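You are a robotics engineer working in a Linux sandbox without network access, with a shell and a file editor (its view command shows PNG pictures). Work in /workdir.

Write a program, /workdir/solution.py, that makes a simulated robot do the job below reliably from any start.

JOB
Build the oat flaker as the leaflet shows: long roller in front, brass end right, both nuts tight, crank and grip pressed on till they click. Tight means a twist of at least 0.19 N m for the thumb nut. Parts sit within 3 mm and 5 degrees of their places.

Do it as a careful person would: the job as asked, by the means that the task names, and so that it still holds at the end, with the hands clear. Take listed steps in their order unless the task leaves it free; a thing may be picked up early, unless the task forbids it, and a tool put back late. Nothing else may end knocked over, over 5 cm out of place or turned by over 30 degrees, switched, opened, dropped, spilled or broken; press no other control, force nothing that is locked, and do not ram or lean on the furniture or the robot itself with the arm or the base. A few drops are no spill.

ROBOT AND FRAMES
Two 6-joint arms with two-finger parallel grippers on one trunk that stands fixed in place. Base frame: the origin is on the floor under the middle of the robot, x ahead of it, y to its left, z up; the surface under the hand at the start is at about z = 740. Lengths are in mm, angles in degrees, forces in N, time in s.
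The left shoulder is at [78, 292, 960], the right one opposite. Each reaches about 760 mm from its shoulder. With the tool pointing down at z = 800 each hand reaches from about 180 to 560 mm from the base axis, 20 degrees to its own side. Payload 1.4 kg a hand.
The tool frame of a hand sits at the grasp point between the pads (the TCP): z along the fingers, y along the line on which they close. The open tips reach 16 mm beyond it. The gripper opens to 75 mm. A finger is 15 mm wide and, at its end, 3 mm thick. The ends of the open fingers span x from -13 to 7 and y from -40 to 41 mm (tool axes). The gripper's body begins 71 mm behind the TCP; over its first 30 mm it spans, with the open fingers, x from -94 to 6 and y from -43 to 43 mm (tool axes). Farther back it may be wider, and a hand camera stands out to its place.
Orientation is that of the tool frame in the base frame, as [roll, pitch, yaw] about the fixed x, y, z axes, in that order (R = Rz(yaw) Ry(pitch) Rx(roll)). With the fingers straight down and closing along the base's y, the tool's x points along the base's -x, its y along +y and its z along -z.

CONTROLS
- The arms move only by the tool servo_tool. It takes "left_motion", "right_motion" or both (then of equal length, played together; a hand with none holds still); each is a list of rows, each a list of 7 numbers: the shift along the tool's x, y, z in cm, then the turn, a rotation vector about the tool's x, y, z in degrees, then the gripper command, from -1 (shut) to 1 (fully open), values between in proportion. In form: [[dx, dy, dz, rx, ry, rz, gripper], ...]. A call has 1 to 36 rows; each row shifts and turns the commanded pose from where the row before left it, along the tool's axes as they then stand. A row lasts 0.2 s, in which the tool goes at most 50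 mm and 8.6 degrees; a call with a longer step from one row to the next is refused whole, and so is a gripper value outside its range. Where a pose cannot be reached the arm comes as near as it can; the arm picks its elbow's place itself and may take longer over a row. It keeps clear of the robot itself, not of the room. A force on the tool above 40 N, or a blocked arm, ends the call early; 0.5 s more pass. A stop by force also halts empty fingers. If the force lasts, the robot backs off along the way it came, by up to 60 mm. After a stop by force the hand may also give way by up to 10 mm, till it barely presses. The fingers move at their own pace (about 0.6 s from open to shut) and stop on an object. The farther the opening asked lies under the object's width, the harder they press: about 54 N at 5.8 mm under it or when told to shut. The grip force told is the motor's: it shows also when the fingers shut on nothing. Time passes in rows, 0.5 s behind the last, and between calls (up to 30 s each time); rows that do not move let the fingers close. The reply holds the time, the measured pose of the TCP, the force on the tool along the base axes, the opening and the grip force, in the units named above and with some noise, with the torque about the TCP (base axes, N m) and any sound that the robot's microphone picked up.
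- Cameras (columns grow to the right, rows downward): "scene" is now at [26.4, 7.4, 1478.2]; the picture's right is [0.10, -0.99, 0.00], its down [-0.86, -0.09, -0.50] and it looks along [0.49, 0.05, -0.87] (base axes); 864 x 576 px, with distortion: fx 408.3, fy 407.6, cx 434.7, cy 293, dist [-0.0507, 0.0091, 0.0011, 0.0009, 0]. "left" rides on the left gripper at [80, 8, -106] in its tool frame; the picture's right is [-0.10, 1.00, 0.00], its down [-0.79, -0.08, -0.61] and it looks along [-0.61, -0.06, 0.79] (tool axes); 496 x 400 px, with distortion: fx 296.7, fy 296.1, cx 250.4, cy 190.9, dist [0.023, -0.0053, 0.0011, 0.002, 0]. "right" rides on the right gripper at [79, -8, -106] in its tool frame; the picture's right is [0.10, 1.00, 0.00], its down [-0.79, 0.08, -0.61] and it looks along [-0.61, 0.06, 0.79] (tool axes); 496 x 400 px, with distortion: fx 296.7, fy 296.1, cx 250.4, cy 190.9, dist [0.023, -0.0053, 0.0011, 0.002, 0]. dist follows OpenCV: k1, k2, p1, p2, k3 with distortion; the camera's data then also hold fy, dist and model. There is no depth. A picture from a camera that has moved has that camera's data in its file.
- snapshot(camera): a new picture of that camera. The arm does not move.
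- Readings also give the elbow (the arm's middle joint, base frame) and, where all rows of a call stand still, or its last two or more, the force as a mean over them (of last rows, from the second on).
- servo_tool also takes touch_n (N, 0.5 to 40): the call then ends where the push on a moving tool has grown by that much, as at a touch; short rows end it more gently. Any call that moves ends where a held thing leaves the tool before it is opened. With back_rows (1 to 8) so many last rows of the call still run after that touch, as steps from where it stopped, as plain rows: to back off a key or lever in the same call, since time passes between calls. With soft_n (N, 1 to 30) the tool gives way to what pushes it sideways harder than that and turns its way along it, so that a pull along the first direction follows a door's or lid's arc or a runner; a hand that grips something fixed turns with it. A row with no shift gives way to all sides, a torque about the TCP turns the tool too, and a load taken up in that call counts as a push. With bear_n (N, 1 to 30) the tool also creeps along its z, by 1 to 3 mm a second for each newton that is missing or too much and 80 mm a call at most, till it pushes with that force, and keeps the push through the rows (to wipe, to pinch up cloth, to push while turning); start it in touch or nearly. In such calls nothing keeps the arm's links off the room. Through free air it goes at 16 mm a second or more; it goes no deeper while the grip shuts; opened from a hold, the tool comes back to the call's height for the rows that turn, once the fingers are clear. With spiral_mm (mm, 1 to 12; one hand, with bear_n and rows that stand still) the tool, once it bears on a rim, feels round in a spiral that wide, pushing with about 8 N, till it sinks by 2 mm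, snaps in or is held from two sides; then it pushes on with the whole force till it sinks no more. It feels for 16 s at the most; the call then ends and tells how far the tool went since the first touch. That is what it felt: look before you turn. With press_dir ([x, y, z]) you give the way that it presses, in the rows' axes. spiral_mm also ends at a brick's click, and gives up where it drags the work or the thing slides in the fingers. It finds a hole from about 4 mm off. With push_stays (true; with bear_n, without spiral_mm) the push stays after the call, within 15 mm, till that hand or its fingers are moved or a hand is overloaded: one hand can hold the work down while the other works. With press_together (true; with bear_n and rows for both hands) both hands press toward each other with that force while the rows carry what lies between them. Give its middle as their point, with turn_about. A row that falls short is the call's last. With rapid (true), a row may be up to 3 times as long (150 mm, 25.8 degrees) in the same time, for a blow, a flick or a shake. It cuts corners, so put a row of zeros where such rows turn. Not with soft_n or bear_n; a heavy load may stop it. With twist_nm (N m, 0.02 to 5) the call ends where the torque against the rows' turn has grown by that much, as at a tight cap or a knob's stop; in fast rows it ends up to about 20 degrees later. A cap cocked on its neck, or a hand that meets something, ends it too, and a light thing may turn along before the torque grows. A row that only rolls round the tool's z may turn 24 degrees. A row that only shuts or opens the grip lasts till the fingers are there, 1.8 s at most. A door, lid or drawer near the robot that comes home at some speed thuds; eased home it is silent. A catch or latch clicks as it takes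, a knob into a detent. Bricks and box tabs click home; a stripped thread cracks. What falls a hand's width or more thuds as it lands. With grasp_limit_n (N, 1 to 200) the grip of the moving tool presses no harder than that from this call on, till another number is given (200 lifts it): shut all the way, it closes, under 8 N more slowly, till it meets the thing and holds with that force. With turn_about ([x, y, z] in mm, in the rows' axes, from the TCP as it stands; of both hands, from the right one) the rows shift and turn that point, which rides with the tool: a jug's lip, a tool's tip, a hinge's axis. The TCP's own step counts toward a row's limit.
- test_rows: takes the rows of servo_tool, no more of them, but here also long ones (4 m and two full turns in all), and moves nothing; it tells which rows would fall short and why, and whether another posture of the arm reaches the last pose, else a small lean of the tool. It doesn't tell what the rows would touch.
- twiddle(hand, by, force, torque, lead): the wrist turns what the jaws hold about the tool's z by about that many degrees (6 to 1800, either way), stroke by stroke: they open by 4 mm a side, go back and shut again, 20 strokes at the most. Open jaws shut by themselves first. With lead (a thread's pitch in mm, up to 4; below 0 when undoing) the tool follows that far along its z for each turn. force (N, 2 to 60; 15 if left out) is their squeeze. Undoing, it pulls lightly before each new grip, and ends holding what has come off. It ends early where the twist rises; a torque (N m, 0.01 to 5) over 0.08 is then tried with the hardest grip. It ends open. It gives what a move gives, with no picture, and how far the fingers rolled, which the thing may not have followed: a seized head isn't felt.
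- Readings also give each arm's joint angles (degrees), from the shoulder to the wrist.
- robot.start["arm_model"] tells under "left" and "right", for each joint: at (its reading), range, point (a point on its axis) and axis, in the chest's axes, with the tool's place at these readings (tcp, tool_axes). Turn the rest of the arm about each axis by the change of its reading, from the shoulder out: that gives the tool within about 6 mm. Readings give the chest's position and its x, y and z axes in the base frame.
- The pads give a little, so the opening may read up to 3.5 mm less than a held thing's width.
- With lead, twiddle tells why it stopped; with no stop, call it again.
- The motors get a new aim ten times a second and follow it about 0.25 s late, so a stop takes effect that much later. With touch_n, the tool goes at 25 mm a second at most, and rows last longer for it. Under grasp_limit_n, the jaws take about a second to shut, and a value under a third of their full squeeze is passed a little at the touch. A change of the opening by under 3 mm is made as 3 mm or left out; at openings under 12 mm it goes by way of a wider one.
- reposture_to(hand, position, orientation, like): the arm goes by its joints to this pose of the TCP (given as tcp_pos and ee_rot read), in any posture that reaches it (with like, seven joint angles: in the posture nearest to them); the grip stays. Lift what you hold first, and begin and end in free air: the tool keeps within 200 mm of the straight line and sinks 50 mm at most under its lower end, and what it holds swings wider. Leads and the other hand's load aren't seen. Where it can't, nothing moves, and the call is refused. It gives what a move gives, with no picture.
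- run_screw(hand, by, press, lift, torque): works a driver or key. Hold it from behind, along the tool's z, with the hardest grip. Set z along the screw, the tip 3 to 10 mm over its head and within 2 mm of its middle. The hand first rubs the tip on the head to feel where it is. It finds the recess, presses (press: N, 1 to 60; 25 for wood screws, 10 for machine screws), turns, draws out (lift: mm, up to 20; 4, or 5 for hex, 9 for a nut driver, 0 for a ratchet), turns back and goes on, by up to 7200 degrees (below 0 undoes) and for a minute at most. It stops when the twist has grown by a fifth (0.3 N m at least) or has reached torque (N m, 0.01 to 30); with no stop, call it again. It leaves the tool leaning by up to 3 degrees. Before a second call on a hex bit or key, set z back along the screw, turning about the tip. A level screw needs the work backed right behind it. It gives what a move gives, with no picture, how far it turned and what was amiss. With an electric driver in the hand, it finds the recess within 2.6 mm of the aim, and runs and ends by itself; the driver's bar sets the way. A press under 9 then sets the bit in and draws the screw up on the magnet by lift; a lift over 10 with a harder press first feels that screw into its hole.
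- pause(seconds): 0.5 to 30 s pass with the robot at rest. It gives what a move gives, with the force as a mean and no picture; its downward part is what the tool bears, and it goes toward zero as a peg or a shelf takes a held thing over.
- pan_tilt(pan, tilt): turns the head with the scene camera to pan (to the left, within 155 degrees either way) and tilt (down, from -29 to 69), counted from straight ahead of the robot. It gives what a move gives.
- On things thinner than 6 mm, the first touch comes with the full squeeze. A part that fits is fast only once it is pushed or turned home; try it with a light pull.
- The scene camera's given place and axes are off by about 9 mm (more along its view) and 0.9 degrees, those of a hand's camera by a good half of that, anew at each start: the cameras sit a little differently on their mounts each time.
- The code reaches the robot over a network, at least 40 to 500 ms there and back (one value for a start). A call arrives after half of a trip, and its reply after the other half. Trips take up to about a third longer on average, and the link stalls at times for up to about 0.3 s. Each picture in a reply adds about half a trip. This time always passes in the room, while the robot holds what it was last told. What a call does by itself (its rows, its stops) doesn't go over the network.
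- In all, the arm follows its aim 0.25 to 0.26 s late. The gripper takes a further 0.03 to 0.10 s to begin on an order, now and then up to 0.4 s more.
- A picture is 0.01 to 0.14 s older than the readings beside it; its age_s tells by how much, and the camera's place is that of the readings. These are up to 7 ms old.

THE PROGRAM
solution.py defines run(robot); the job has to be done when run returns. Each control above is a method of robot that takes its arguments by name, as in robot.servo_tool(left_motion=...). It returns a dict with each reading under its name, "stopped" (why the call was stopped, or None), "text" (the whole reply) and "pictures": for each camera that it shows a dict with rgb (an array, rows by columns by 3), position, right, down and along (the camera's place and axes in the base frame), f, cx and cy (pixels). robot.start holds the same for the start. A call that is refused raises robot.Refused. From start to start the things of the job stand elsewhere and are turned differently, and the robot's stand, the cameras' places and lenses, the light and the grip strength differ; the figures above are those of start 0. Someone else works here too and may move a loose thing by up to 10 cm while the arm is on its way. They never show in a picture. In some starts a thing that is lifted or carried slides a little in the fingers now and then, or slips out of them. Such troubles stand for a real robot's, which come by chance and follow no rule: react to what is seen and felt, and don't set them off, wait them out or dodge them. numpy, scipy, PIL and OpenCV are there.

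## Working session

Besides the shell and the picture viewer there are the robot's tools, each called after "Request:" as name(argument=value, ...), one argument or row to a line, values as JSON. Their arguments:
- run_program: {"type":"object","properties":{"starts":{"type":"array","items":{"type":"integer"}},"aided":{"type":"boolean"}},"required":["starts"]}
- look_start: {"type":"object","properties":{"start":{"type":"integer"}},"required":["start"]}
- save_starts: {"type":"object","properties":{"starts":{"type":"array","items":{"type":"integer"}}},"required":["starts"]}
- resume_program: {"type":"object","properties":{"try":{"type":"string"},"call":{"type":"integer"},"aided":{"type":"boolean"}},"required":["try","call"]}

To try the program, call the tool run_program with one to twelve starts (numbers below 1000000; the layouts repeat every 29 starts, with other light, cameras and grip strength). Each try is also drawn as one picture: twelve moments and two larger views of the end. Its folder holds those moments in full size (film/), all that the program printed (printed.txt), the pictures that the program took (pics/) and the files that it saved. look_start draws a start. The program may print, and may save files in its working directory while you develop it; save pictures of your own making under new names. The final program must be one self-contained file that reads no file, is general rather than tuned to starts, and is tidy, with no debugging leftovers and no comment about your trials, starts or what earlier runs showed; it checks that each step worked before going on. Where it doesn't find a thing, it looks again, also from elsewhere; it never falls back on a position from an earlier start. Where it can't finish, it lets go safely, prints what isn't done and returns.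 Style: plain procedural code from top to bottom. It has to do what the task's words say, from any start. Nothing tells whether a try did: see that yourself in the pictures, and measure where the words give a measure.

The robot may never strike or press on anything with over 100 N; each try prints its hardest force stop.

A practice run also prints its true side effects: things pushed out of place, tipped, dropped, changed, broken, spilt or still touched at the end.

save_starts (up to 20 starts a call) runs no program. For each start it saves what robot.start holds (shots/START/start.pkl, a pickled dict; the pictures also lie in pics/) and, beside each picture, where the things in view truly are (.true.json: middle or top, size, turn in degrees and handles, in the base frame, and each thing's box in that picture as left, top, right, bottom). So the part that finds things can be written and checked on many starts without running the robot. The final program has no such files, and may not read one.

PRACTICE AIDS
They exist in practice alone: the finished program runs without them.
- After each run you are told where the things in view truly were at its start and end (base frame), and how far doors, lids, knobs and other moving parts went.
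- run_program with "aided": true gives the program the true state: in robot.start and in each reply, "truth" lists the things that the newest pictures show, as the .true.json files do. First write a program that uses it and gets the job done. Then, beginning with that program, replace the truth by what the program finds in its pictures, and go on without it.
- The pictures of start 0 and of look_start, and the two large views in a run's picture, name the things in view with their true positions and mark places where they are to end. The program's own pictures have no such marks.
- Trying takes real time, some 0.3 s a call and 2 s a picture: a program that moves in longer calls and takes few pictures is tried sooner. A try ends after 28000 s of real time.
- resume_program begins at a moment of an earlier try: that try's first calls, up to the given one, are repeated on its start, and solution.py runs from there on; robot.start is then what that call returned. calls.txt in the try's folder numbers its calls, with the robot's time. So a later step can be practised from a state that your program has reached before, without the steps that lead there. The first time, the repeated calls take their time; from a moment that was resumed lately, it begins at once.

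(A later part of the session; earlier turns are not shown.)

```bash
cd /workdir && rm -rf /tmp/__pycache__; wc -l src/*.py && cat src/i_look.py
```

```text
   164 src/a_geom.py
    49 src/b_model.py
    75 src/c_arm.py
   116 src/c_parts.py
   158 src/d_belief.py
   220 src/e_vision.py
   293 src/f_find.py
   273 src/g_move.py
   248 src/h_plan.py
   154 src/i_look.py
   491 src/j_handle.py
   145 src/k_base.py
   313 src/l_job.py
  2699 total


# ------------------------------------------------------------------ looking

STOCK = dict(base=1, deck=1, box=1, lid=1, leaflet=1, hopper=1, long=1, short=1, rack=1, cheek=2, crank=1, keeper=2, grip=1, nut=2,
             bearing=4)
FIXTURES = ("leaflet", "rack")
LOOKOUTS = [(x, y, TABLE) for x in (330, 560) for y in (-380, -130, 120, 340, 540)]


def begin(robot):
    arms.clear()
    things.clear()
    belief.update(cov=np.zeros((0, 0)), white={}, phantoms=[], reserved=[], clicked=False)
    for hand in HANDS:
        reading, picture = reading_in(robot.start, hand), robot.start["pictures"][hand]
        arms[hand] = dict(error=ARM_USUAL.copy(), block=new_block(ARM_SPREAD), reading=reading, aim=reading, opening=75.0, holds=None,
                          span=0.0, exit=None, shunned=[], trail=np.zeros(6), free=np.zeros(6), given=inv(reading) @ camera_place(picture),
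                          mount=find_mount(new_view(picture), hand, robot.start[hand + "_grip_width"]))
    note_reply(robot.start)
    add_thing("scene", None)
    for kind, count in STOCK.items():
        for k in range(count):
            add_thing(kind if count == 1 else "%s %d" % (kind, k + 1), kind)


def look(robot, camera):
    reply = robot.snapshot(camera=camera)
    note_sound(reply)
    view = dict(new_view(reply["pictures"][camera]), rides=camera, mount=EYE, shades=[])
    if camera in HANDS:
        arm = arms[camera]
        note_reading(camera, camera_place(view) @ inv(arm["given"]))
        if arm["mount"] is None and arm["width"] > 70:
            arm["mount"] = find_mount(view, camera, arm["width"])
        view["mount"] = MOUNT[camera] if arm["mount"] is None else arm["mount"]
        view["shades"] = [(shape, inv(view["mount"]) @ T) for shape, T in own_shades(camera, max(arm["width"], arm["span"]))]
    for hand in set(HANDS) - {camera}:
        T = where(hand)
        links = robot_shapes(hand, T, arms[hand]["width"]) + [(UPPER_LINK, chain(hand, joints_for(hand, T))[1], 0)]
        view["shades"] += [(shape, inv(camera_of(view)) @ U) for shape, U, _ in links]
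    return view


def nearest_hand(point):
    return "left" if point[1] > 0 else "right"


def look_at(robot, hand, point, far, aside=0):
    """Takes a picture of a place with a hand's camera, from this far and, if it can, this much from the side."""
    world = surroundings(hand)
    for berth, more, swing, tilt in itertools.product((35, 20), (0, 50, 110, 180), (aside, aside / 2, 0, -25, 25), (0, 18, -15, 35, 50)):
        T = turn(2, heading(point - shoulder(hand)[:3, 3]) + swing) @ turn(1, -tilt) @ DOWN
        T[:3, 3] = point - apply(T @ MOUNT[hand], (0, 0, far + more))
        if slack(hand, T) > 4 and room(robot_shapes(hand, T, 75), world, berth) >= berth:
            travel(robot, hand, T, 75)
            return look(robot, hand)
    raise Mishap("no place to look from")


def middle_of(name):
    return apply(where(name), PARTS[things[name]["kind"]]["mid"])


def loose_things():
    return [name for name, thing in things.items() if thing["found"] and thing["parent"] is None]


def near(point, reach):
    """The known things round a place that are not in a hand."""
    return [name for name, thing in things.items() if thing["found"] and thing["parent"] not in HANDS and name != "leaflet"
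            and np.linalg.norm(middle_of(name) - point) < reach + PARTS[thing["kind"]]["radius"] / 2]


def missing():
    return [name for name, thing in things.items() if thing["kind"] and not thing["found"]]


def hunt(robot):
    """Looks from close by, all over the table and on top of the work, for the parts that the head camera does not show.
    If that is in vain, they are judged less strictly from then on."""
    for aside in (0, 40, -40):
        spots = [(*middle_of(name)[:2], TABLE) for name in missing() if things[name]["fell"]]
        for spot in np.array(spots + [(*middle_of("base")[:2], TABLE)] * bool(spots) + LOOKOUTS):
            if not set(missing()) - set(FIXTURES):
                return
            hand = nearest_hand(spot - (0, aside, 0))
            park(robot, OTHER[hand])
            try:
                view = look_at(robot, hand, spot, 300, aside)
            except Mishap:
                continue
            confirm(view, near(spot, 160))
            for name in missing():
                if name != "leaflet" and not search(view, name, spot, 200, 0.52) and things[name]["fell"]:
                    search(view, name, middle_of("base"), 95, 0.55, 137.9 if things["deck"]["placed"] else 18.7)
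    belief["phantoms"].clear()
    for name in missing():
        things[name]["lenience"] = min(things[name]["lenience"] + 0.04, 0.12)


def note_bench(view):
    """Notes the bounds within which there must be table, given that it is about square to the robot: as far as things lie on it
    and, at the sides, as far as the picture shows it unbroken."""
    feet = [P[:2] for shape, T in known_shapes(None) for P in apply(T, shape["points"]) if P[2] < TABLE + 15]
    for side in BOTH:
        ys = max(side * y for _, y in feet) + np.arange(0, 200, 4)
        lines = apply(inv(camera_of(view)), [[(x, side * y, TABLE) for y in ys] for x in range(380, 600, 10)])
        tone = look_up(cv2.blur(view["tone"], (3, 3))[None], 0, pixels(view, lines))
        whole = np.cumprod(np.linalg.norm(tone[:, 3:] - tone[:, :-3], axis=2) < 0.07, axis=1).sum(1)
        feet.append((480, side * (ys[int(np.percentile(whole, 75))] - 40)))
    normals = np.array([turn(2, side + slant)[:2, 0] for side in range(0, 360, 90) for slant in (-6, 0, 6)])
    belief.update(bench=np.c_[normals, -(np.array(feet) @ normals.T).max(0)], front=min(x for x, _ in feet))


def survey(robot):
    """Finds all things with the head camera, and ties both hands' cameras to it by way of the base."""
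    note_reply(robot.pan_tilt(pan=5, tilt=60))
    for hand in HANDS:
        park(robot, hand, 75)
    put("scene", None, camera_place(robot.snapshot(camera="scene")["pictures"]["scene"]), spread((9, 9, 12), 1.0))
    view = look(robot, "scene")
    for name in missing():
        search(view, name, least=dict(base=0.35, leaflet=0.2).get(name, 0.47))
    if not things["base"]["found"]:
        hunt(robot)
    for hand in HANDS:
        fits = 0
        for aside, far in ((0, 340), (30, 320), (-25, 380), (15, 420)):
            fits += fits < 2 and tie_in(look_at(robot, hand, apply(where("base"), (0, 0, 30)), far, aside * SIDE[hand]))
        park(robot, hand)
    hunt(robot)
    note_bench(view)


def refresh(robot):
    """Checks with the head camera that the loose things are still where they were, and finds those that are not."""
    for hand in HANDS:
        park(robot, hand)
    view, gone = look(robot, "scene"), []
    for root in set(loose_things()) - set(FIXTURES):
        name = max(members_of(root), key=lambda name: shown(view, name))
        if shown(view, name) > 0.6 * whole_length(view, PARTS[things[name]["kind"]], inv(camera_of(view)) @ where(name)):
            if judged(view, name, covers_for(view, name))["merit"] < 0.4:
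                gone.append(root)
    for root in sorted(gone):
        if len(members_of(root)) > 1:
            track_loose(view, root, 8)
        else:
            search(view, root, middle_of(root), 135)
    for name in missing():
        if name not in FIXTURES and not search(view, name, middle_of(name), 135):
            search(view, name)
    hunt(robot)
```

```bash
cd /workdir && cat src/f_find.py
```

```text
# ------------------------------------------------------------------ finding things

def colour_table():
    """How well each quantised colour suits each material."""
    grid = np.stack(np.meshgrid(*[np.arange(64)] * 3, indexing="ij"), -1).reshape(-1, 3) * TONE_STEP + TONE_LOW
    grid, table = (grid * (1, 1, 0.25)).astype(np.float32), []
    for tolerance, *line in PALETTE.values():
        line, away = np.array(line, np.float32) * (1, 1, 0.25), np.inf
        for a, b in zip(line, line[1:]):
            share = np.clip((grid - a) @ (b - a) / ((b - a) @ (b - a)), 0, 1)
            away = np.minimum(away, np.linalg.norm(grid - a - share[:, None] * (b - a), axis=1))
        table.append(1 / (1 + (away / tolerance / 1.3) ** 6))
    return np.array(table, np.float32).reshape(-1, 64, 64, 64)


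TONE_LOW, TONE_STEP = np.array([-0.6, -1.3, -3.0]), np.array([0.028, 0.027, 0.056])
SUITS = colour_table()
ON_TABLE = spread((0.5, 0.5, 0.05), (0.03, 0.03, 0.3))
TABLE_CELLS = np.array([(x, y, TABLE) for x in range(270, 680, 12) for y in range(-480, 600, 12)], float)


def camera_of(view):
    return where(view["rides"]) @ view["mount"]


def known_shapes(skip):
    return [(PARTS[thing["kind"]], where(name)) for name, thing in things.items() if name != skip and thing["found"]]


def covers_for(view, skip=None):
    """All that may hide a thing in a picture, in the camera's frame."""
    back = inv(camera_of(view))
    known = [(shape, back @ T) for shape, T in known_shapes(skip)]
    return [(shape, T) for shape, T in view["shades"] + known if apply(T, shape["mid"])[2] > -shape["radius"]]


def covered(view, covers):
    """The mask of the pixels that show one of the covers, with the picture's border."""
    mask = np.ones(view["rgb"].shape[:2], np.uint8)
    mask[1:-1, 1:-1] = 0
    for shape, T in covers:
        for s in shape["solids"]:
            Q = apply(T, s["points"])
            if Q[:, 2].min() > 5:
                cv2.fillConvexPoly(mask, cv2.convexHull(np.round(pixels(view, Q)).astype(np.int32)), 1)
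    return mask[None] > 0


def colour_maps(view):
    """How well each pixel suits each material, judged against the bare table."""
    if "colours" not in view:
        tone = np.log(cv2.GaussianBlur(view["rgb"].astype(np.float32), (0, 0), 0.6) + 10)
        Q = apply(inv(camera_of(view)), TABLE_CELLS)
        uv = in_sight(view, Q, True, [])[1]
        uv = np.round(uv[~look_up(covered(view, covers_for(view)), 0, uv)]).astype(int)
        if len(uv) > 25 or view["rides"] not in belief["white"]:
            bare = tone[uv[:, 1], uv[:, 0]] if len(uv) else tone.reshape(-1, 3)
            belief["white"][view["rides"]] = np.median(bare[bare[:, 2] >= np.percentile(bare[:, 2], 30)], axis=0)
        tone -= belief["white"][view["rides"]]
        tone = np.stack([tone[..., 0] - tone[..., 1], tone[..., 2] - tone[..., 1], tone[..., 1]], -1)
        a, b, c = np.moveaxis(np.clip((tone - TONE_LOW) / TONE_STEP + 0.5, 0, 63).astype(int), -1, 0)
        view["colours"] = SUITS[:, a, b, c]
        ink = cv2.morphologyEx(view["tone"][..., 1], cv2.MORPH_BLACKHAT, np.ones((15, 15))) > 0.15
        view["colours"][list(PALETTE).index("paper")] *= np.minimum(8 * cv2.blur(ink * 1.0, (21, 21)), 1)
    return view["colours"]


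def sight(shape, eye):
    """A few edge and face points of a shape that show from about this place."""
    eye = eye - shape["mid"]
    far = np.linalg.norm(eye)
    key = (*np.round(eye / far * 5), np.round(np.log2(far)))
    if key not in shape["sights"]:
        T, edge = shift(*-eye - shape["mid"]), shape["edge"]
        Q = apply(T, edge[:, :3])
        shows = ((edge[:, 6:9] * Q).sum(1) * (edge[:, 9:12] * Q).sum(1) < 0) | (edge[:, 12] == 0)
        shows[shows] = ~hidden(shape, T, Q[shows])
        edges = thinned(shows * edge[:, 13] * np.linalg.norm(np.cross(edge[:, 3:6], Q), axis=1), 60)
        Q = apply(T, shape["skin"][::3])
        faces = 3 * thinned(np.maximum(-(shape["normals"][::3] * Q).sum(1), 0) * ~hidden(shape, T, Q), 24)
        shape["sights"][key] = edge[edges, :3], edge[edges, 3:6], shape["skin"][faces], shape["paint"][faces]
    return shape["sights"][key]


def sweep(view, shape, rest, middle, reach, mask):
    """Scores a shape lying in this way all over a part of the table. Returns the best poses with their scores."""
    back, eye = inv(camera_of(view)), camera_of(view)[:3, 3]
    far = max(np.linalg.norm(eye - middle), 150)
    pitch = max(min(shape["radius"] / 14, 9.0), 1.5 * far / view["f"])
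    edges, colours = edge_map(view, int(np.clip(round(pitch * view["f"] / far / 2.2), 1, 5))), colour_maps(view)
    steps = np.arange(-reach, reach, pitch)
    cells = np.stack(np.meshgrid(steps + middle[0], steps + middle[1], [middle[2]]), -1).reshape(-1, 3)
    cells = cells[(cells[:, 0] > 200) & (cells[:, 0] < 860) & (np.linalg.norm(cells - middle, axis=1) < reach)]
    Q = apply(back, cells + apply(rest, shape["centre"]))
    index, uv = in_sight(view, Q, True, [])
    size = int(0.7 * shape["radius"] * view["f"] / far) + 1
    paints, counts = np.unique(shape["paint"], return_counts=True)
    likely = cv2.blur(np.tensordot(counts / counts.sum(), colours[paints], 1) * ~mask[0], (size, size))
    busy = cv2.blur((edge_map(view, 1).max(0) > 0.4) * ~mask[0] * 1.0, (2 * size, 2 * size))
    cells = cells[index[(look_up(likely[None], 0, uv) > 0.12) & (look_up(busy[None], 0, uv) > min(0.12, 2.0 / size))]]
    upright_axis = [k for k in range(3) if abs(rest[2, k]) > 0.99]
    full = 1 if shape["spin"] in upright_axis else 180 if len(shape["twins"]) > 1 and 2 in upright_axis else 360
    yaws = np.arange(*shape.get("yaws", (0, full)), np.clip(np.degrees(1.3 * pitch / shape["radius"]), 3, 15))
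    tiles, member = np.unique(np.round(cells / (far / 4)), axis=0, return_inverse=True)
    rows = []
    for tile in range(len(tiles)):
        spots = cells[member.ravel() == tile]
        centre, Q = spots.mean(0), apply(back, spots).astype(np.float32)[:, None]
        for yaw in yaws:
            T = turn(2, yaw) @ rest
            P, along, skin, paint = sight(shape, apply(inv(T), eye - centre))
            uv = pixels(view, Q + (apply(T, skin) @ back[:3, :3].T).astype(np.float32))
            blind = look_up(mask, 0, uv)
            colour = np.where(blind, 0.4, look_up(colours, paint, uv)).mean(1)
            good = np.flatnonzero((colour > 0.45) & (blind.mean(1) < 0.75))
            if len(good):
                ends = pixels(view, apply(back @ shift(*centre) @ T, np.stack([P, P + along])))
                uv = pixels(view, Q[good] + (apply(T, P) @ back[:3, :3].T).astype(np.float32))
                edge = look_up(edges, direction((ends[1] - ends[0])[:, ::-1] * (-1, 1)), uv)
                score = np.where(look_up(mask, 0, uv), 0.15, edge).mean(1) * colour[good]
                rows += [(score[k], *spots[good[k]], yaw) for k in np.argsort(-score)[:6]]
    rows, best = np.array(rows).reshape(-1, 5), []
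    while len(rows) and len(best) < 6:
        top = rows[rows[:, 0].argmax()]
        best.append((top[0], shift(*top[1:4]) @ turn(2, top[4]) @ rest))
        rows = rows[(np.linalg.norm(rows[:, 1:4] - top[1:4], axis=1) > 2.5 * pitch) | (np.abs(wrap(rows[:, 4] - top[4])) > 25)]
    return best


def is_gripped(hand, shape, T):
    return all(clearance(finger, U, shape, T, 3) < 2.5 for finger, U, _ in finger_shapes(where(hand), arms[hand]["span"]))


def judged(view, name, covers, start=None):
    """Fits a thing near where it is believed to be, and rates the fit by edges and colours."""
    shape, parent = PARTS[things[name]["kind"]], things[name]["parent"]
    T, slope = relative(name, view["rides"])
    T, doubt = inv(view["mount"]) @ T, slope @ belief["cov"] @ slope.T
    if start is None:
        fit = match_shape(view, shape, T, doubt, covers)
    else:
        fit = fit_edges(view, shape, inv(camera_of(view)) @ start, T, doubt, covers, (4, 2.5, 1.5, 1))
    fit.update(slope=slope, merit=0.0, trust=0.0)
    if fit["quality"] > 0 and (parent not in HANDS or is_gripped(parent, shape, camera_of(view) @ fit["pose"])):
        fit["quality"] += shape["faint"] + things[name]["lenience"]
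        index, uv, area = seen_skin(view, shape, fit["pose"], covers)
        suits = look_up(colour_maps(view), shape["paint"][index], uv)
        fit["colour"] = (suits @ area + 8) / (area.sum() + 10)
        fit["merit"] = fit["quality"] * min(1.0, 0.15 + fit["colour"] / 0.8) - 0.003 * fit["strain"]
        fit["trust"] = fit["quality"] * min(1.0, 0.6 + 0.6 * fit["colour"]) - 0.003 * fit["strain"]
    return fit


def nearest_alike(shape, T, to):
    """Of the poses in which a shape looks as at T, the nearest to another."""
    poses = T @ shape["alike"]
    T = poses[np.einsum("nij,ij->n", poses[:, :3, :3], to[:3, :3]).argmax()]
    if shape["spin"] is None:
        return T
    return T @ turn(shape["spin"], np.degrees(untwist(inv(T) @ to)[3 + shape["spin"]]))


def lay(name, T, mm=4.0, degrees=6.0):
    """Believes a thing to lie on the table at about this pose."""
    put(name, None, T, spread((mm, mm, 0.3), (0.4, 0.4, degrees)), upright(T, PARTS[things[name]["kind"]]["centre"]))


def whole_length(view, shape, T):
    """How many pixels of edge a shape would show in a picture without bounds or covers."""
    boundless = dict(view, rgb=np.empty((3000, 3000, 0)), cx=1500, cy=1500)
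    return seen_edges(boundless, shape, T, [])[3].sum() + 1e-9


def turn_about(view, name, margin):
    """Turns the belief about a loose part round if its mark shows better, by a margin, at the other end. Returns whether it did."""
    shape, scores = PARTS[things[name]["kind"]], []
    if not shape["mark"] or things[name]["parent"] or things[name]["placed"]:
        return False
    for T in inv(camera_of(view)) @ where(name) @ np.array([EYE, turn(2, 180)]):
        index, uv, normal, length = seen_edges(view, shape["mark"], T, covers_for(view, name) + [(shape, T)])
        place, strength = edge_peaks(view, uv, normal, 3) if len(index) else np.zeros((2, 0, 1))
        scores.append(((strength * np.exp(-0.5 * (place / 1.2) ** 2)).max(1) @ length + 2) / (length.sum() + 5))
    log("MARK", name, "%.2f %.2f" % tuple(scores))
    if scores[1] > scores[0] + margin:
        regauge(name, where(name) @ turn(2, 180))
    return scores[1] > scores[0] + margin


def search(view, name, middle=(450, 50), reach=620, least=0.47, level=0.0):
    """Looks for a thing round a place, on the table or on a level of the work. Where it is not seen, the belief stays as it was."""
    thing, shape = things[name], PARTS[things[name]["kind"]]
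    before, cov = dict(thing), belief["cov"].copy()
    covers = covers_for(view, name)
    mask = covered(view, view["shades"] if level else covers)
    rests = shape["rests"][:None if thing["fell"] else shape["usual"]]
    poses = [found for rest in rests for found in sweep(view, shape, rest, np.array([*middle[:2], TABLE + level]), reach, mask)]
    fits = []
    for _, T in sorted(poses, key=lambda found: -found[0])[:1 if name == "leaflet" else 10]:
        lay(name, T)
        fit = judged(view, name, covers, T)
        if fit["merit"] > 0:
            pose = camera_of(view) @ fit["pose"]
            clash = (any(clearance(shape, pose, other, U, 0) < -5 for other, U in known_shapes(name))
                     or any(gap(pose, U)[0] < 12 for kind, U in belief["phantoms"] if kind == thing["kind"]))
            fit["rank"] = -1 if clash else fit["merit"] - 0.25 * max(0.9 - fit["length"] / whole_length(view, shape, fit["pose"]), 0)
            fits.append((fit, T))
    fit, T = max(fits, key=lambda pair: pair[0]["rank"], default=(dict(rank=-1), None))
    thing.update(before)
    belief["cov"] = cov
    if fit["rank"] < least:
        return None
    if thing["found"] and thing["parent"] is None:
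        same = judged(view, name, covers, nearest_alike(shape, camera_of(view) @ fit["pose"], where(name)))
        if same["quality"] > fit["quality"] - 0.04 and same["strain"] < 22:
            take_fit(same, same["slope"])
            return fit
    lay(name, T)
    take_fit(fit, fit["slope"])
    thing.update(found=True, examined=False)
    turn_about(view, name, 0.0)
    return fit


def shown(view, name):
    """How many pixels of a thing's edges ought to show in a picture."""
    return seen_edges(view, PARTS[things[name]["kind"]], inv(camera_of(view)) @ where(name), covers_for(view, name))[3].sum()


def track(view, name, mover, sd, axes, *others):
    """Fits a thing after `mover`, which it is or rides on, may have shifted by about `sd` or, rarely, by much more.
    `others` are further poses that the mover may have come to, each with its doubt."""
    cov, local, covers, fit, best = belief["cov"], things[mover]["local"], covers_for(view, name), None, 0.0
    for start, doubt in ((local, sd), (local, 6 * sd), *others):
        things[mover]["local"], belief["cov"] = start, cov.copy()
        loosen(mover, doubt, axes)
        other = dict(judged(view, name, covers), start=start, cov=belief["cov"])
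        if not fit or other["trust"] > max(best + 0.04 + 20 / (other["length"] + 1), 0.47):
            fit = other
        best = max(best, other["trust"])
    things[mover]["local"], belief["cov"] = fit["start"], fit["cov"]
    if fit["trust"] > 0.42:
        take_fit(fit, fit["slope"])
    return fit["trust"] > 0.42


def members_of(root):
    return [name for name, thing in things.items() if thing["found"] and root_of(name) == root]


def track_loose(view, root, scale=1, but=None):
    """Fits a thing that stands on the table and may have been nudged, with all that is built on it."""
    members = [name for name in members_of(root) if name != but]
    plainest = max((name for name in members if name == root or things[name]["placed"]), key=lambda name: shown(view, name))
    seen = track(view, plainest, root, scale * ON_TABLE, upright(where(root), PARTS[things[root]["kind"]]["centre"]))
    merits = confirm(view, set(members) - {plainest})
    return seen or max(merits.values(), default=0) > 0.5


def confirm(view, names, least=0.45):
    """Fits the named things that show well enough, the plainest first. Returns the merit of each."""
    sizes = {name: shown(view, name) for name in names if things[name]["found"]}
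    merits = {}
    for name in sorted(sizes, key=sizes.get, reverse=True):
        if sizes[name] > 70:
            fit = judged(view, name, covers_for(view, name))
            merits[name] = fit["merit"]
            if fit["merit"] > least:
                take_fit(fit, fit["slope"])
    return merits


def tie_in(view):
    """Finds a camera's pose from all things in its picture at once, while that pose is still in much doubt."""
    back = inv(camera_of(view))
    sizes = {name: shown(view, name) for name, thing in things.items() if thing["found"] and name != "leaflet"}
    plainest = max(sizes, key=sizes.get)
    shape, rows = PARTS[things[plainest]["kind"]], []
    for name in sizes:
        own, T = PARTS[things[name]["kind"]], inv(where(plainest)) @ where(name)
        edge = own["edge"][seen_edges(view, own, back @ where(name), covers_for(view, name))[0]]
        rows.append(np.c_[apply(T, edge[:, :3]), edge[:, 3:6] @ T[:3, :3].T, np.zeros((len(edge), 7)), edge[:, 13]])
    whole, T = dict(edge=np.vstack(rows), mid=np.zeros(3), radius=0), back @ where(plainest)
    slope = relative(plainest, view["rides"])[1]
    doubt = slope @ belief["cov"] @ slope.T
    starts = [T] + guesses(view, whole, T, doubt, view["shades"], 8) + guesses(view, shape, T, doubt, view["shades"], 8)
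    fits = [fit_edges(view, whole, start, T, doubt, view["shades"], (8, 5, 3, 2)) for start in starts]
    best = max(fits, key=lambda fit: fit["quality"] - 0.002 * fit.get("strain", 0))
    if best["quality"] > 0.6:
        learn(slope, untwist(inv(T) @ best["pose"]), np.diag(spread(1.5, 0.5) ** 2))
        confirm(view, sizes, 0.52)
    return best["quality"] > 0.6
```

```bash
cd /workdir && cat src/l_job.py
```

```text
# ------------------------------------------------------------------ the steps of the leaflet

NUT_OPENING = 36.0
NUT_TORQUE = 0.33
NUT_CLUTCH = 15.0
GRIP_SEAT = shift(10.2, 0, -62.7)
PIN_AIMS = [0.5 * Z] + [0.5 * Z + 1.5 * turn(0, angle)[:3, 2] for angle in (0, -70, 70, 0, -140, 140, 0)]
CRANK_ROOM = hull_of([box((88, 290), (-70, 35), (0, 60))], 8.0)
FINGERTIPS = np.array([(x, y, 16.0) for x in (-5, 6.3) for y in (-3, 3)])


def mount(robot, kind, host, seat, gates):
    """Fetches a part and sets it down into its seat on the host."""
    fit = fetch_for(robot, kind, host, seat, gates)
    insert(robot, fit)
    let_go(robot, fit)
    check_seated(robot, fit["hand"], fit["name"], seat, Z)


def mount_bearing(robot, side, back):
    cheek = min((name for name in things if things[name]["kind"] == "cheek"), key=lambda name: -side * things[name]["local"][0, 3])
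    mount(robot, "bearing", cheek, shift(0, 18.6 * back * np.sign(things[cheek]["local"][1, 1]), 75.4), [30])


def nut_stroke(name, seat):
    """The hand that can turn a nut farthest in one go, and the tool's poses on the base for that stroke."""
    strokes = []
    for hand, tilt in itertools.product(HANDS, (0, 8, 15)):
        world = surroundings(hand, (name,), PARKED[OTHER[hand]])
        grasps = sorted((seat @ shift(z=11) @ turn(2, angle) @ DOWN @ turn(1, -tilt) @ shift(0.5, 0, -11) for angle in range(0, 360, 6)),
                        key=lambda grasp: joints_for(hand, where("base") @ grasp)[5])

        def is_good(grasp):
            T = where("base") @ grasp
            return min(slack(hand, T), slack(hand, shift(z=22) @ T) + 2) > 4 and room(robot_shapes(hand, T, NUT_OPENING), world, 2) >= 2

        runs = [list(run) for good, run in itertools.groupby(grasps, is_good) if good]
        strokes += [(len(run) - tilt / 4, hand, run) for run in runs if len(run) > 4]
    if not strokes:
        raise Mishap("there is no room to turn the %s" % name)
    return max(strokes, key=lambda stroke: stroke[0])[1:]


def twist_felt(hand):
    return arms[hand]["torque"] @ Z


def tighten(robot, hand, end):
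    """Twists a firmly held nut ever harder, going no farther than the tool pose `end`. Returns the twist that it bore, in N m."""
    felt = []
    for torque in range(650, 1400, 60):
        T = where(hand)
        play_joints(robot, {hand: [bearing_on(hand, T, T[:3, 3], 0 * Z, -torque * Z)] * 5})
        felt = felt[-2:] + [twist_felt(hand)]
        log("TIGHTEN", torque, "%.2f" % twist_felt(hand), tw(inv(T) @ where(hand)), arms[hand]["force"], arms[hand]["width"])
        if len(felt) == 3 and not NUT_TORQUE / 2 < np.mean(felt) < NUT_TORQUE or gap(where(hand), end)[1] < 10:
            break
    relax(robot, hand)
    return sum(felt) / 3


def run_down(robot, name, seat):
    """Screws a nut down, stroke by stroke, in a light grip that slips when the nut is home, and then tightens it.
    Returns the hand."""
    hand, grasps = nut_stroke(name, seat)
    hold, home = dict(hand=hand, opening=NUT_OPENING, way=22 * Z), False
    log("STROKE", hand, len(grasps) * 6)
    reach_for(robot, name, hold, inv(things[name]["local"]) @ grasps[0])
    for _ in range(10 + 900 // len(grasps)):
        poses = [where("base") @ grasp for grasp in grasps]
        set_opening(robot, hand, 0, 200 if home else NUT_CLUTCH)
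        if not 20 < arms[hand]["width"] < 27:
            raise Mishap("the fingers missed the %s" % name)
        if home:
            borne = tighten(robot, hand, poses[-1])
            if borne >= NUT_TORQUE:
                print("%s: tight, at a twist of %.2f N m" % (name, borne))
                draw_back(robot, hold)
                return hand
        else:
            play_joints(robot, {hand: [bearing_on(hand, T, T[:3, 3], -1.5 * Z) for T in poses]})
        felt = twist_felt(hand)
        log("TURNED", "%.2f" % felt, tw(inv(poses[-1]) @ where(hand)), arms[hand]["force"], arms[hand]["width"])
        set_opening(robot, hand, NUT_OPENING)
        reached = np.argmin([gap(T, where(hand))[1] for T in poses])
        play_joints(robot, {hand: [joint_aim(hand, T) for T in poses[reached::-1]]})
        view = look(robot, hand)
        track_loose(view, "base")
        track(view, name, name, spread((0.1, 0.1, 0.7), 0.1), EYE)
        home = not home and (felt > 0.15 or things[name]["local"][2, 3] < seat[2, 3] - 0.3)
        log("NUT", tw(inv(seat) @ things[name]["local"]))
        settle(robot, hand, where("base") @ grasps[0], 1.5, 1.5)
    raise Mishap("the %s would not go tight" % name)


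def screw_nut(robot, side):
    """Sets a nut on its rod and turns it down till it is tight."""
    seat = shift(45 * side, 0, 137.9)
    if not things[spare("nut")[0]]["parent"]:
        fit = fetch_for(robot, "nut", "base", seat, [10.1], home=6.5)
        insert(robot, fit)
        let_go(robot, fit)
    name = spare("nut")[0]
    spot_on(robot, nearest_hand(middle_of(name)), name, [shift(z=height) @ seat for height in (5, 2, 8)], spread((0.7, 0.7, 1.5), 1.5))
    check_seated(robot, run_down(robot, name, seat), name, seat, Z)


def find_swing(robot):
    """Looks how far the crank has swung about its shaft. Returns the picture."""
    hub = shift(*things["crank"]["local"][:3, 3] * X)
    park(robot, "left")
    for far, aside in ((240, 35), (280, 10), (240, 60)):
        view = look_at(robot, "right", apply(where("base"), (105, -5, 75)), far, aside)
        track_loose(view, "base")
        if find_among(view, "crank", "long", [hub @ turn(0, angle) for angle in (0, 15, 30, 45, 60, 75, 90, 105, -15, -30)],
                      spread((2, 0.4, 0.4), (6, 1.5, 1.5))):
            log("SWING", tw(inv(where("base")) @ where("crank")), "on long", tw(things["crank"]["local"]))
            return view
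    if not things["crank"]["placed"]:
        lose("crank")
    raise Mishap("the crank is not to be seen on its shaft")


def press_pose(hand, name, point, way):
    """The pose in which shut fingertips lie on a point of a part, to push it along a way with the least strain on the wrist."""
    poses = np.array([frame(point, np.cross(Y + Z, way), way) @ turn(1, dip) @ turn(0, swing) @ turn(2, roll)
                      for dip in range(-40, 41, 8) for swing in range(-40, 41, 8) for roll in range(0, 360, 20)])
    for T in poses:
        ahead = FINGERTIPS @ (way @ T[:3, :3])
        T[:3, 3] -= T[:3, :3] @ FINGERTIPS[ahead > ahead.max() - 0.5].mean(0)
    strain = [np.linalg.norm(lead_for(hand, T, point, way)[3:]) for T in poses]
    cost = pose_cost(hand, poses, 0, (-30 * way, 8 * way)) + 4 * np.array(strain) + 4 * (1 - poses[:, :3, 2] @ way)
    worlds = [surroundings(hand, skip, PARKED[OTHER[hand]]) for skip in ((), (name, things[name]["parent"]))]
    for k, in ranked(cost, 500):
        if all(room(robot_shapes(hand, shift(*way * ahead) @ poses[k], 0), worlds[int(ahead > 0)], 4) >= 4 for ahead in (-30, -12, 1)):
            return poses[k]
    raise Mishap("there is no room to press on the %s" % name)


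def touch(robot, hand, name, point, way):
    """Lays shut fingertips on a point of a part. Returns the tool's pose and that point, as they are then known."""
    grasp, point = inv(where(name)) @ press_pose(hand, name, point, way), apply(inv(where(name)), point)
    travel_shut(robot, hand, shift(*-30 * way) @ where(name) @ grasp)
    for before in (14, 7):
        track_loose(look(robot, hand), "base")
        settle(robot, hand, shift(*-before * way) @ where(name) @ grasp)
    glide(robot, hand, shift(*way) @ where(name) @ grasp, 2)
    return where(name) @ grasp, apply(where(name), point)


def press_home(robot, name, end):
    """Holds the work down with the left hand and presses on the end of a part with the right, ever harder, till it clicks."""
    down, along = where("base")[:3, :3] @ (0.34, 0, -0.94), -where("base")[:3, 0]
    rest, spot = touch(robot, "left", "deck", apply(where("base"), (-25, -38, 137.9)), down)
    T, point = touch(robot, "right", name, apply(where(name), end * X), along)
    play_joints(robot, {"left": [bearing_on("left", rest, spot, force * down) for force in range(3, 25, 3)]})
    log("BRACED", arms["left"]["force"], tw(inv(rest) @ where("left")), "tool", inv(where("base"))[:3, :3] @ T[:3, 2] * 10)
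    for force in range(4, 42, 3):
        if belief["clicked"] or -arms["right"]["force"] @ along > 34 or (where("right") - T)[:3, 3] @ along > 14:
            break
        play_joints(robot, {"right": [bearing_on("right", T, point, (force - less) * along) for less in (2, 1, 0, 0)]})
        log("PRESS", force, inv(where("base"))[:3, :3] @ (where("right") - T)[:3, 3], tw(inv(T) @ where("right"))[3:],
            inv(where("base"))[:3, :3] @ arms["right"]["force"], "left", arms["left"]["force"], belief["clicked"])
    for hand in HANDS[::-1]:
        relax(robot, hand)
        glide(robot, hand, arms[hand]["exit"], 6)
    loosen("long", spread((1, 0.1, 0.1), 0.1))
    track_loose(look(robot, "right"), "base", 2)
    park(robot, "left")


def click_on(robot, name, end):
    """Sees to it that a part that is on its pin has clicked home."""
    for _ in range(3):
        view = find_swing(robot)
        if name == "grip" and not find_among(view, name, "crank", [shift(out) @ GRIP_SEAT for out in (2, 0, 5, 10)], spread((2, 0.4, 0.4), 1.5)):
            lose(name)
            raise Mishap("the grip is not to be seen on its pin")
        if belief["clicked"]:
            print("%s: clicked home" % name)
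            return
        press_home(robot, name, end)
    raise Mishap("the %s did not click" % name)


def slip_on(robot, name, host, seat, gate, **wishes):
    """Fetches a part and works it onto its pin, right up to the catch."""
    fit = dict(fetch_for(robot, name, host, seat, [gate], X, 3.0, **wishes), aims=PIN_AIMS)
    if name == "grip" and is_reversed(look(robot, fit["hand"]), name, True):
        things[name]["examined"] = False
        raise Mishap("the grip is held the wrong way round")
    belief["clicked"] = False
    insert(robot, fit)
    if arms[fit["hand"]]["holds"]:
        lead(robot, fit, [height_of(fit) - 1.5] * 16, 5.0, 0.8, 1.0, 2)
        relax(robot, fit["hand"])
    let_go(robot, fit)


def mount_crank(robot):
    """The crank is let go with its arm low, since a wide swing can walk it off the shaft before it is pressed home."""
    if not things["crank"]["parent"]:
        clear(robot, CRANK_ROOM, where("base"), "crank")
        regauge("long", nearest_alike(PARTS["long"], where("long"), where("base")))
        loosen("long", spread((1.2, 0.1, 0.1), 0.1))
        slip_on(robot, "crank", "long", shift(86), 12, likes=np.array([turn(0, angle) for angle in range(0, 61, 15)]))
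    click_on(robot, "crank", 15.4)
    things["crank"]["placed"] = True


def mount_grip(robot):
    if not things["grip"]["parent"]:
        find_swing(robot)
        slip_on(robot, "grip", "crank", GRIP_SEAT, 17.6)
    click_on(robot, "grip", 47)
    check_seated(robot, "right", "grip", GRIP_SEAT, X)


def start_box(robot, seat, short):
    """Sets the box between the cheeks as far as a hand that holds its front wall can go under the deck.
    The hand's camera then looks past the work, so it is first turned toward it."""
    seat = shift(y=-short) @ seat
    fit = dict(fetch_for(robot, "box", "base", shift(z=6) @ seat, [106 - short, 7], -Y), leeway=14.0, push=2.0)
    hand = fit["hand"]
    T, world = tool_over(fit, 126 - short), surroundings(hand)
    turned = [T @ upright(T, 0 * Z) @ turn(2, angle) @ inv(upright(T, 0 * Z)) for angle in range(-30, 31, 6)]
    turned = [U for U in turned if slack(hand, U) > 1 and room(load_of(hand, U) + robot_shapes(hand, U, 4), world, 7) >= 7]
    travel(robot, hand, max(turned, key=lambda U: (U @ MOUNT[hand])[:3, 2] @ inward(fit), default=T))
    for _ in range(2):
        inspect(robot, fit)
    insert(robot, fit)
    if arms[hand]["holds"]:
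        fit["local"] = shift(y=1.0, z=-1) @ seat
        glide(robot, hand, tool_over(fit, 0), 1.5)
    let_go(robot, fit)
    spot_on(robot, hand, "box", [seat], spread((0.7, 4, 0.3), (0.3, 0.3, 1)))


def slide_box(robot):
    """Starts the box from the front and pushes it to the stop bar with a fingertip on its knob."""
    seat = shift(0, 0.9, 18.7)
    if not things["box"]["parent"]:
        start_box(robot, seat, 59.5)
    hand, way, short = nearest_hand(middle_of("base")), where("base")[:3, 1], seat[1, 3] - things["box"]["local"][1, 3]

    def tool(left):
        tip = frame(apply(where("base") @ seat, (0, -70.5 - left, 26)), np.cross(Z, way), way)
        return tip @ turn(1, 50 + 0.48 * left) @ turn(2, 90 * SIDE[hand]) @ shift(-0.6, 0, -16)

    park(robot, OTHER[hand])
    travel_shut(robot, hand, tool(short + 18))
    track_loose(look(robot, hand), "base")
    settle(robot, hand, tool(short + 8))
    rows = [joint_aim(hand, tool(left)) for left in np.arange(short + 5, -2, -3)]
    push = lead_for(hand, tool(0), tool(0)[:3, 3], 2.5 * way)
    play_joints(robot, {hand: rows + [rows[-1] + share * push for share in (0.3, 0.6, 1, 1, 0.5, 0)]})
    put("box", "base", shift(y=min(0, (where(hand) - tool(0))[:3, 3] @ way)) @ seat, spread(1, 0.5))
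    glide(robot, hand, tool(25), 6)
    glide(robot, hand, shift(z=50) @ tool(70), 12)
    arms[hand]["exit"] = None
    check_seated(robot, hand, "box", seat, -Y)


STEPS = ([("base", place_base)]
         + [("cheek", mount, "cheek", "base", shift(45 * side, 0, 13.2), [136, 5.5]) for side in BOTH]
         + [("bearing", mount_bearing, side, back) for back in (1, -1) for side in BOTH]
         + [("short roller", mount, "short", "base", shift(0, 18.6, 100.2), [36, 22]),
            ("long roller", mount, "long", "base", shift(0, -18.6, 100.2), [36, 22])]
         + [("keeper", mount, "keeper", "base", shift(45 * side, 0, 105.2), [31, 13.3]) for side in BOTH]
         + [("deck", mount, "deck", "base", shift(0, 0, 130.2), [20.6])]
         + [("nut", screw_nut, side) for side in BOTH]
         + [("crank", mount_crank), ("grip", mount_grip),
            ("hopper", mount, "hopper", "deck", shift(z=1.2), [6.5]),
            ("lid", mount, "lid", "hopper", shift(z=80.5), [7.5]), ("box", slide_box)])


def attempt(robot, label, step, *details):
    """Does a step, starting it anew after a mishap. Returns whether it got done."""
    for arm in arms.values():
        arm["shunned"].clear()
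    for _ in range(14):
        try:
            recover(robot)
            step(robot, *details)
            return True
        except (Mishap, robot.Refused, ValueError, LookupError) as trouble:
            print("%s: %s" % (label, trouble))
            for hand in HANDS:
                shun(hand, where(hand))
    return False


def withdraw(robot):
    for hand in HANDS:
        park(robot, hand, 75)


def do_step(robot, step, *details):
    refresh(robot)
    step(robot, *details)


def run(robot):
    begin(robot)
    left = list(STEPS)
    if attempt(robot, "finding the parts", survey):
        while left and attempt(robot, left[0][0], do_step, *left[0][1:]):
            left.pop(0)
    belief["reserved"].clear()
    attempt(robot, "drawing back", withdraw)
    print("not done: " + ", ".join(step[0] for step in left) if left else "done")
```

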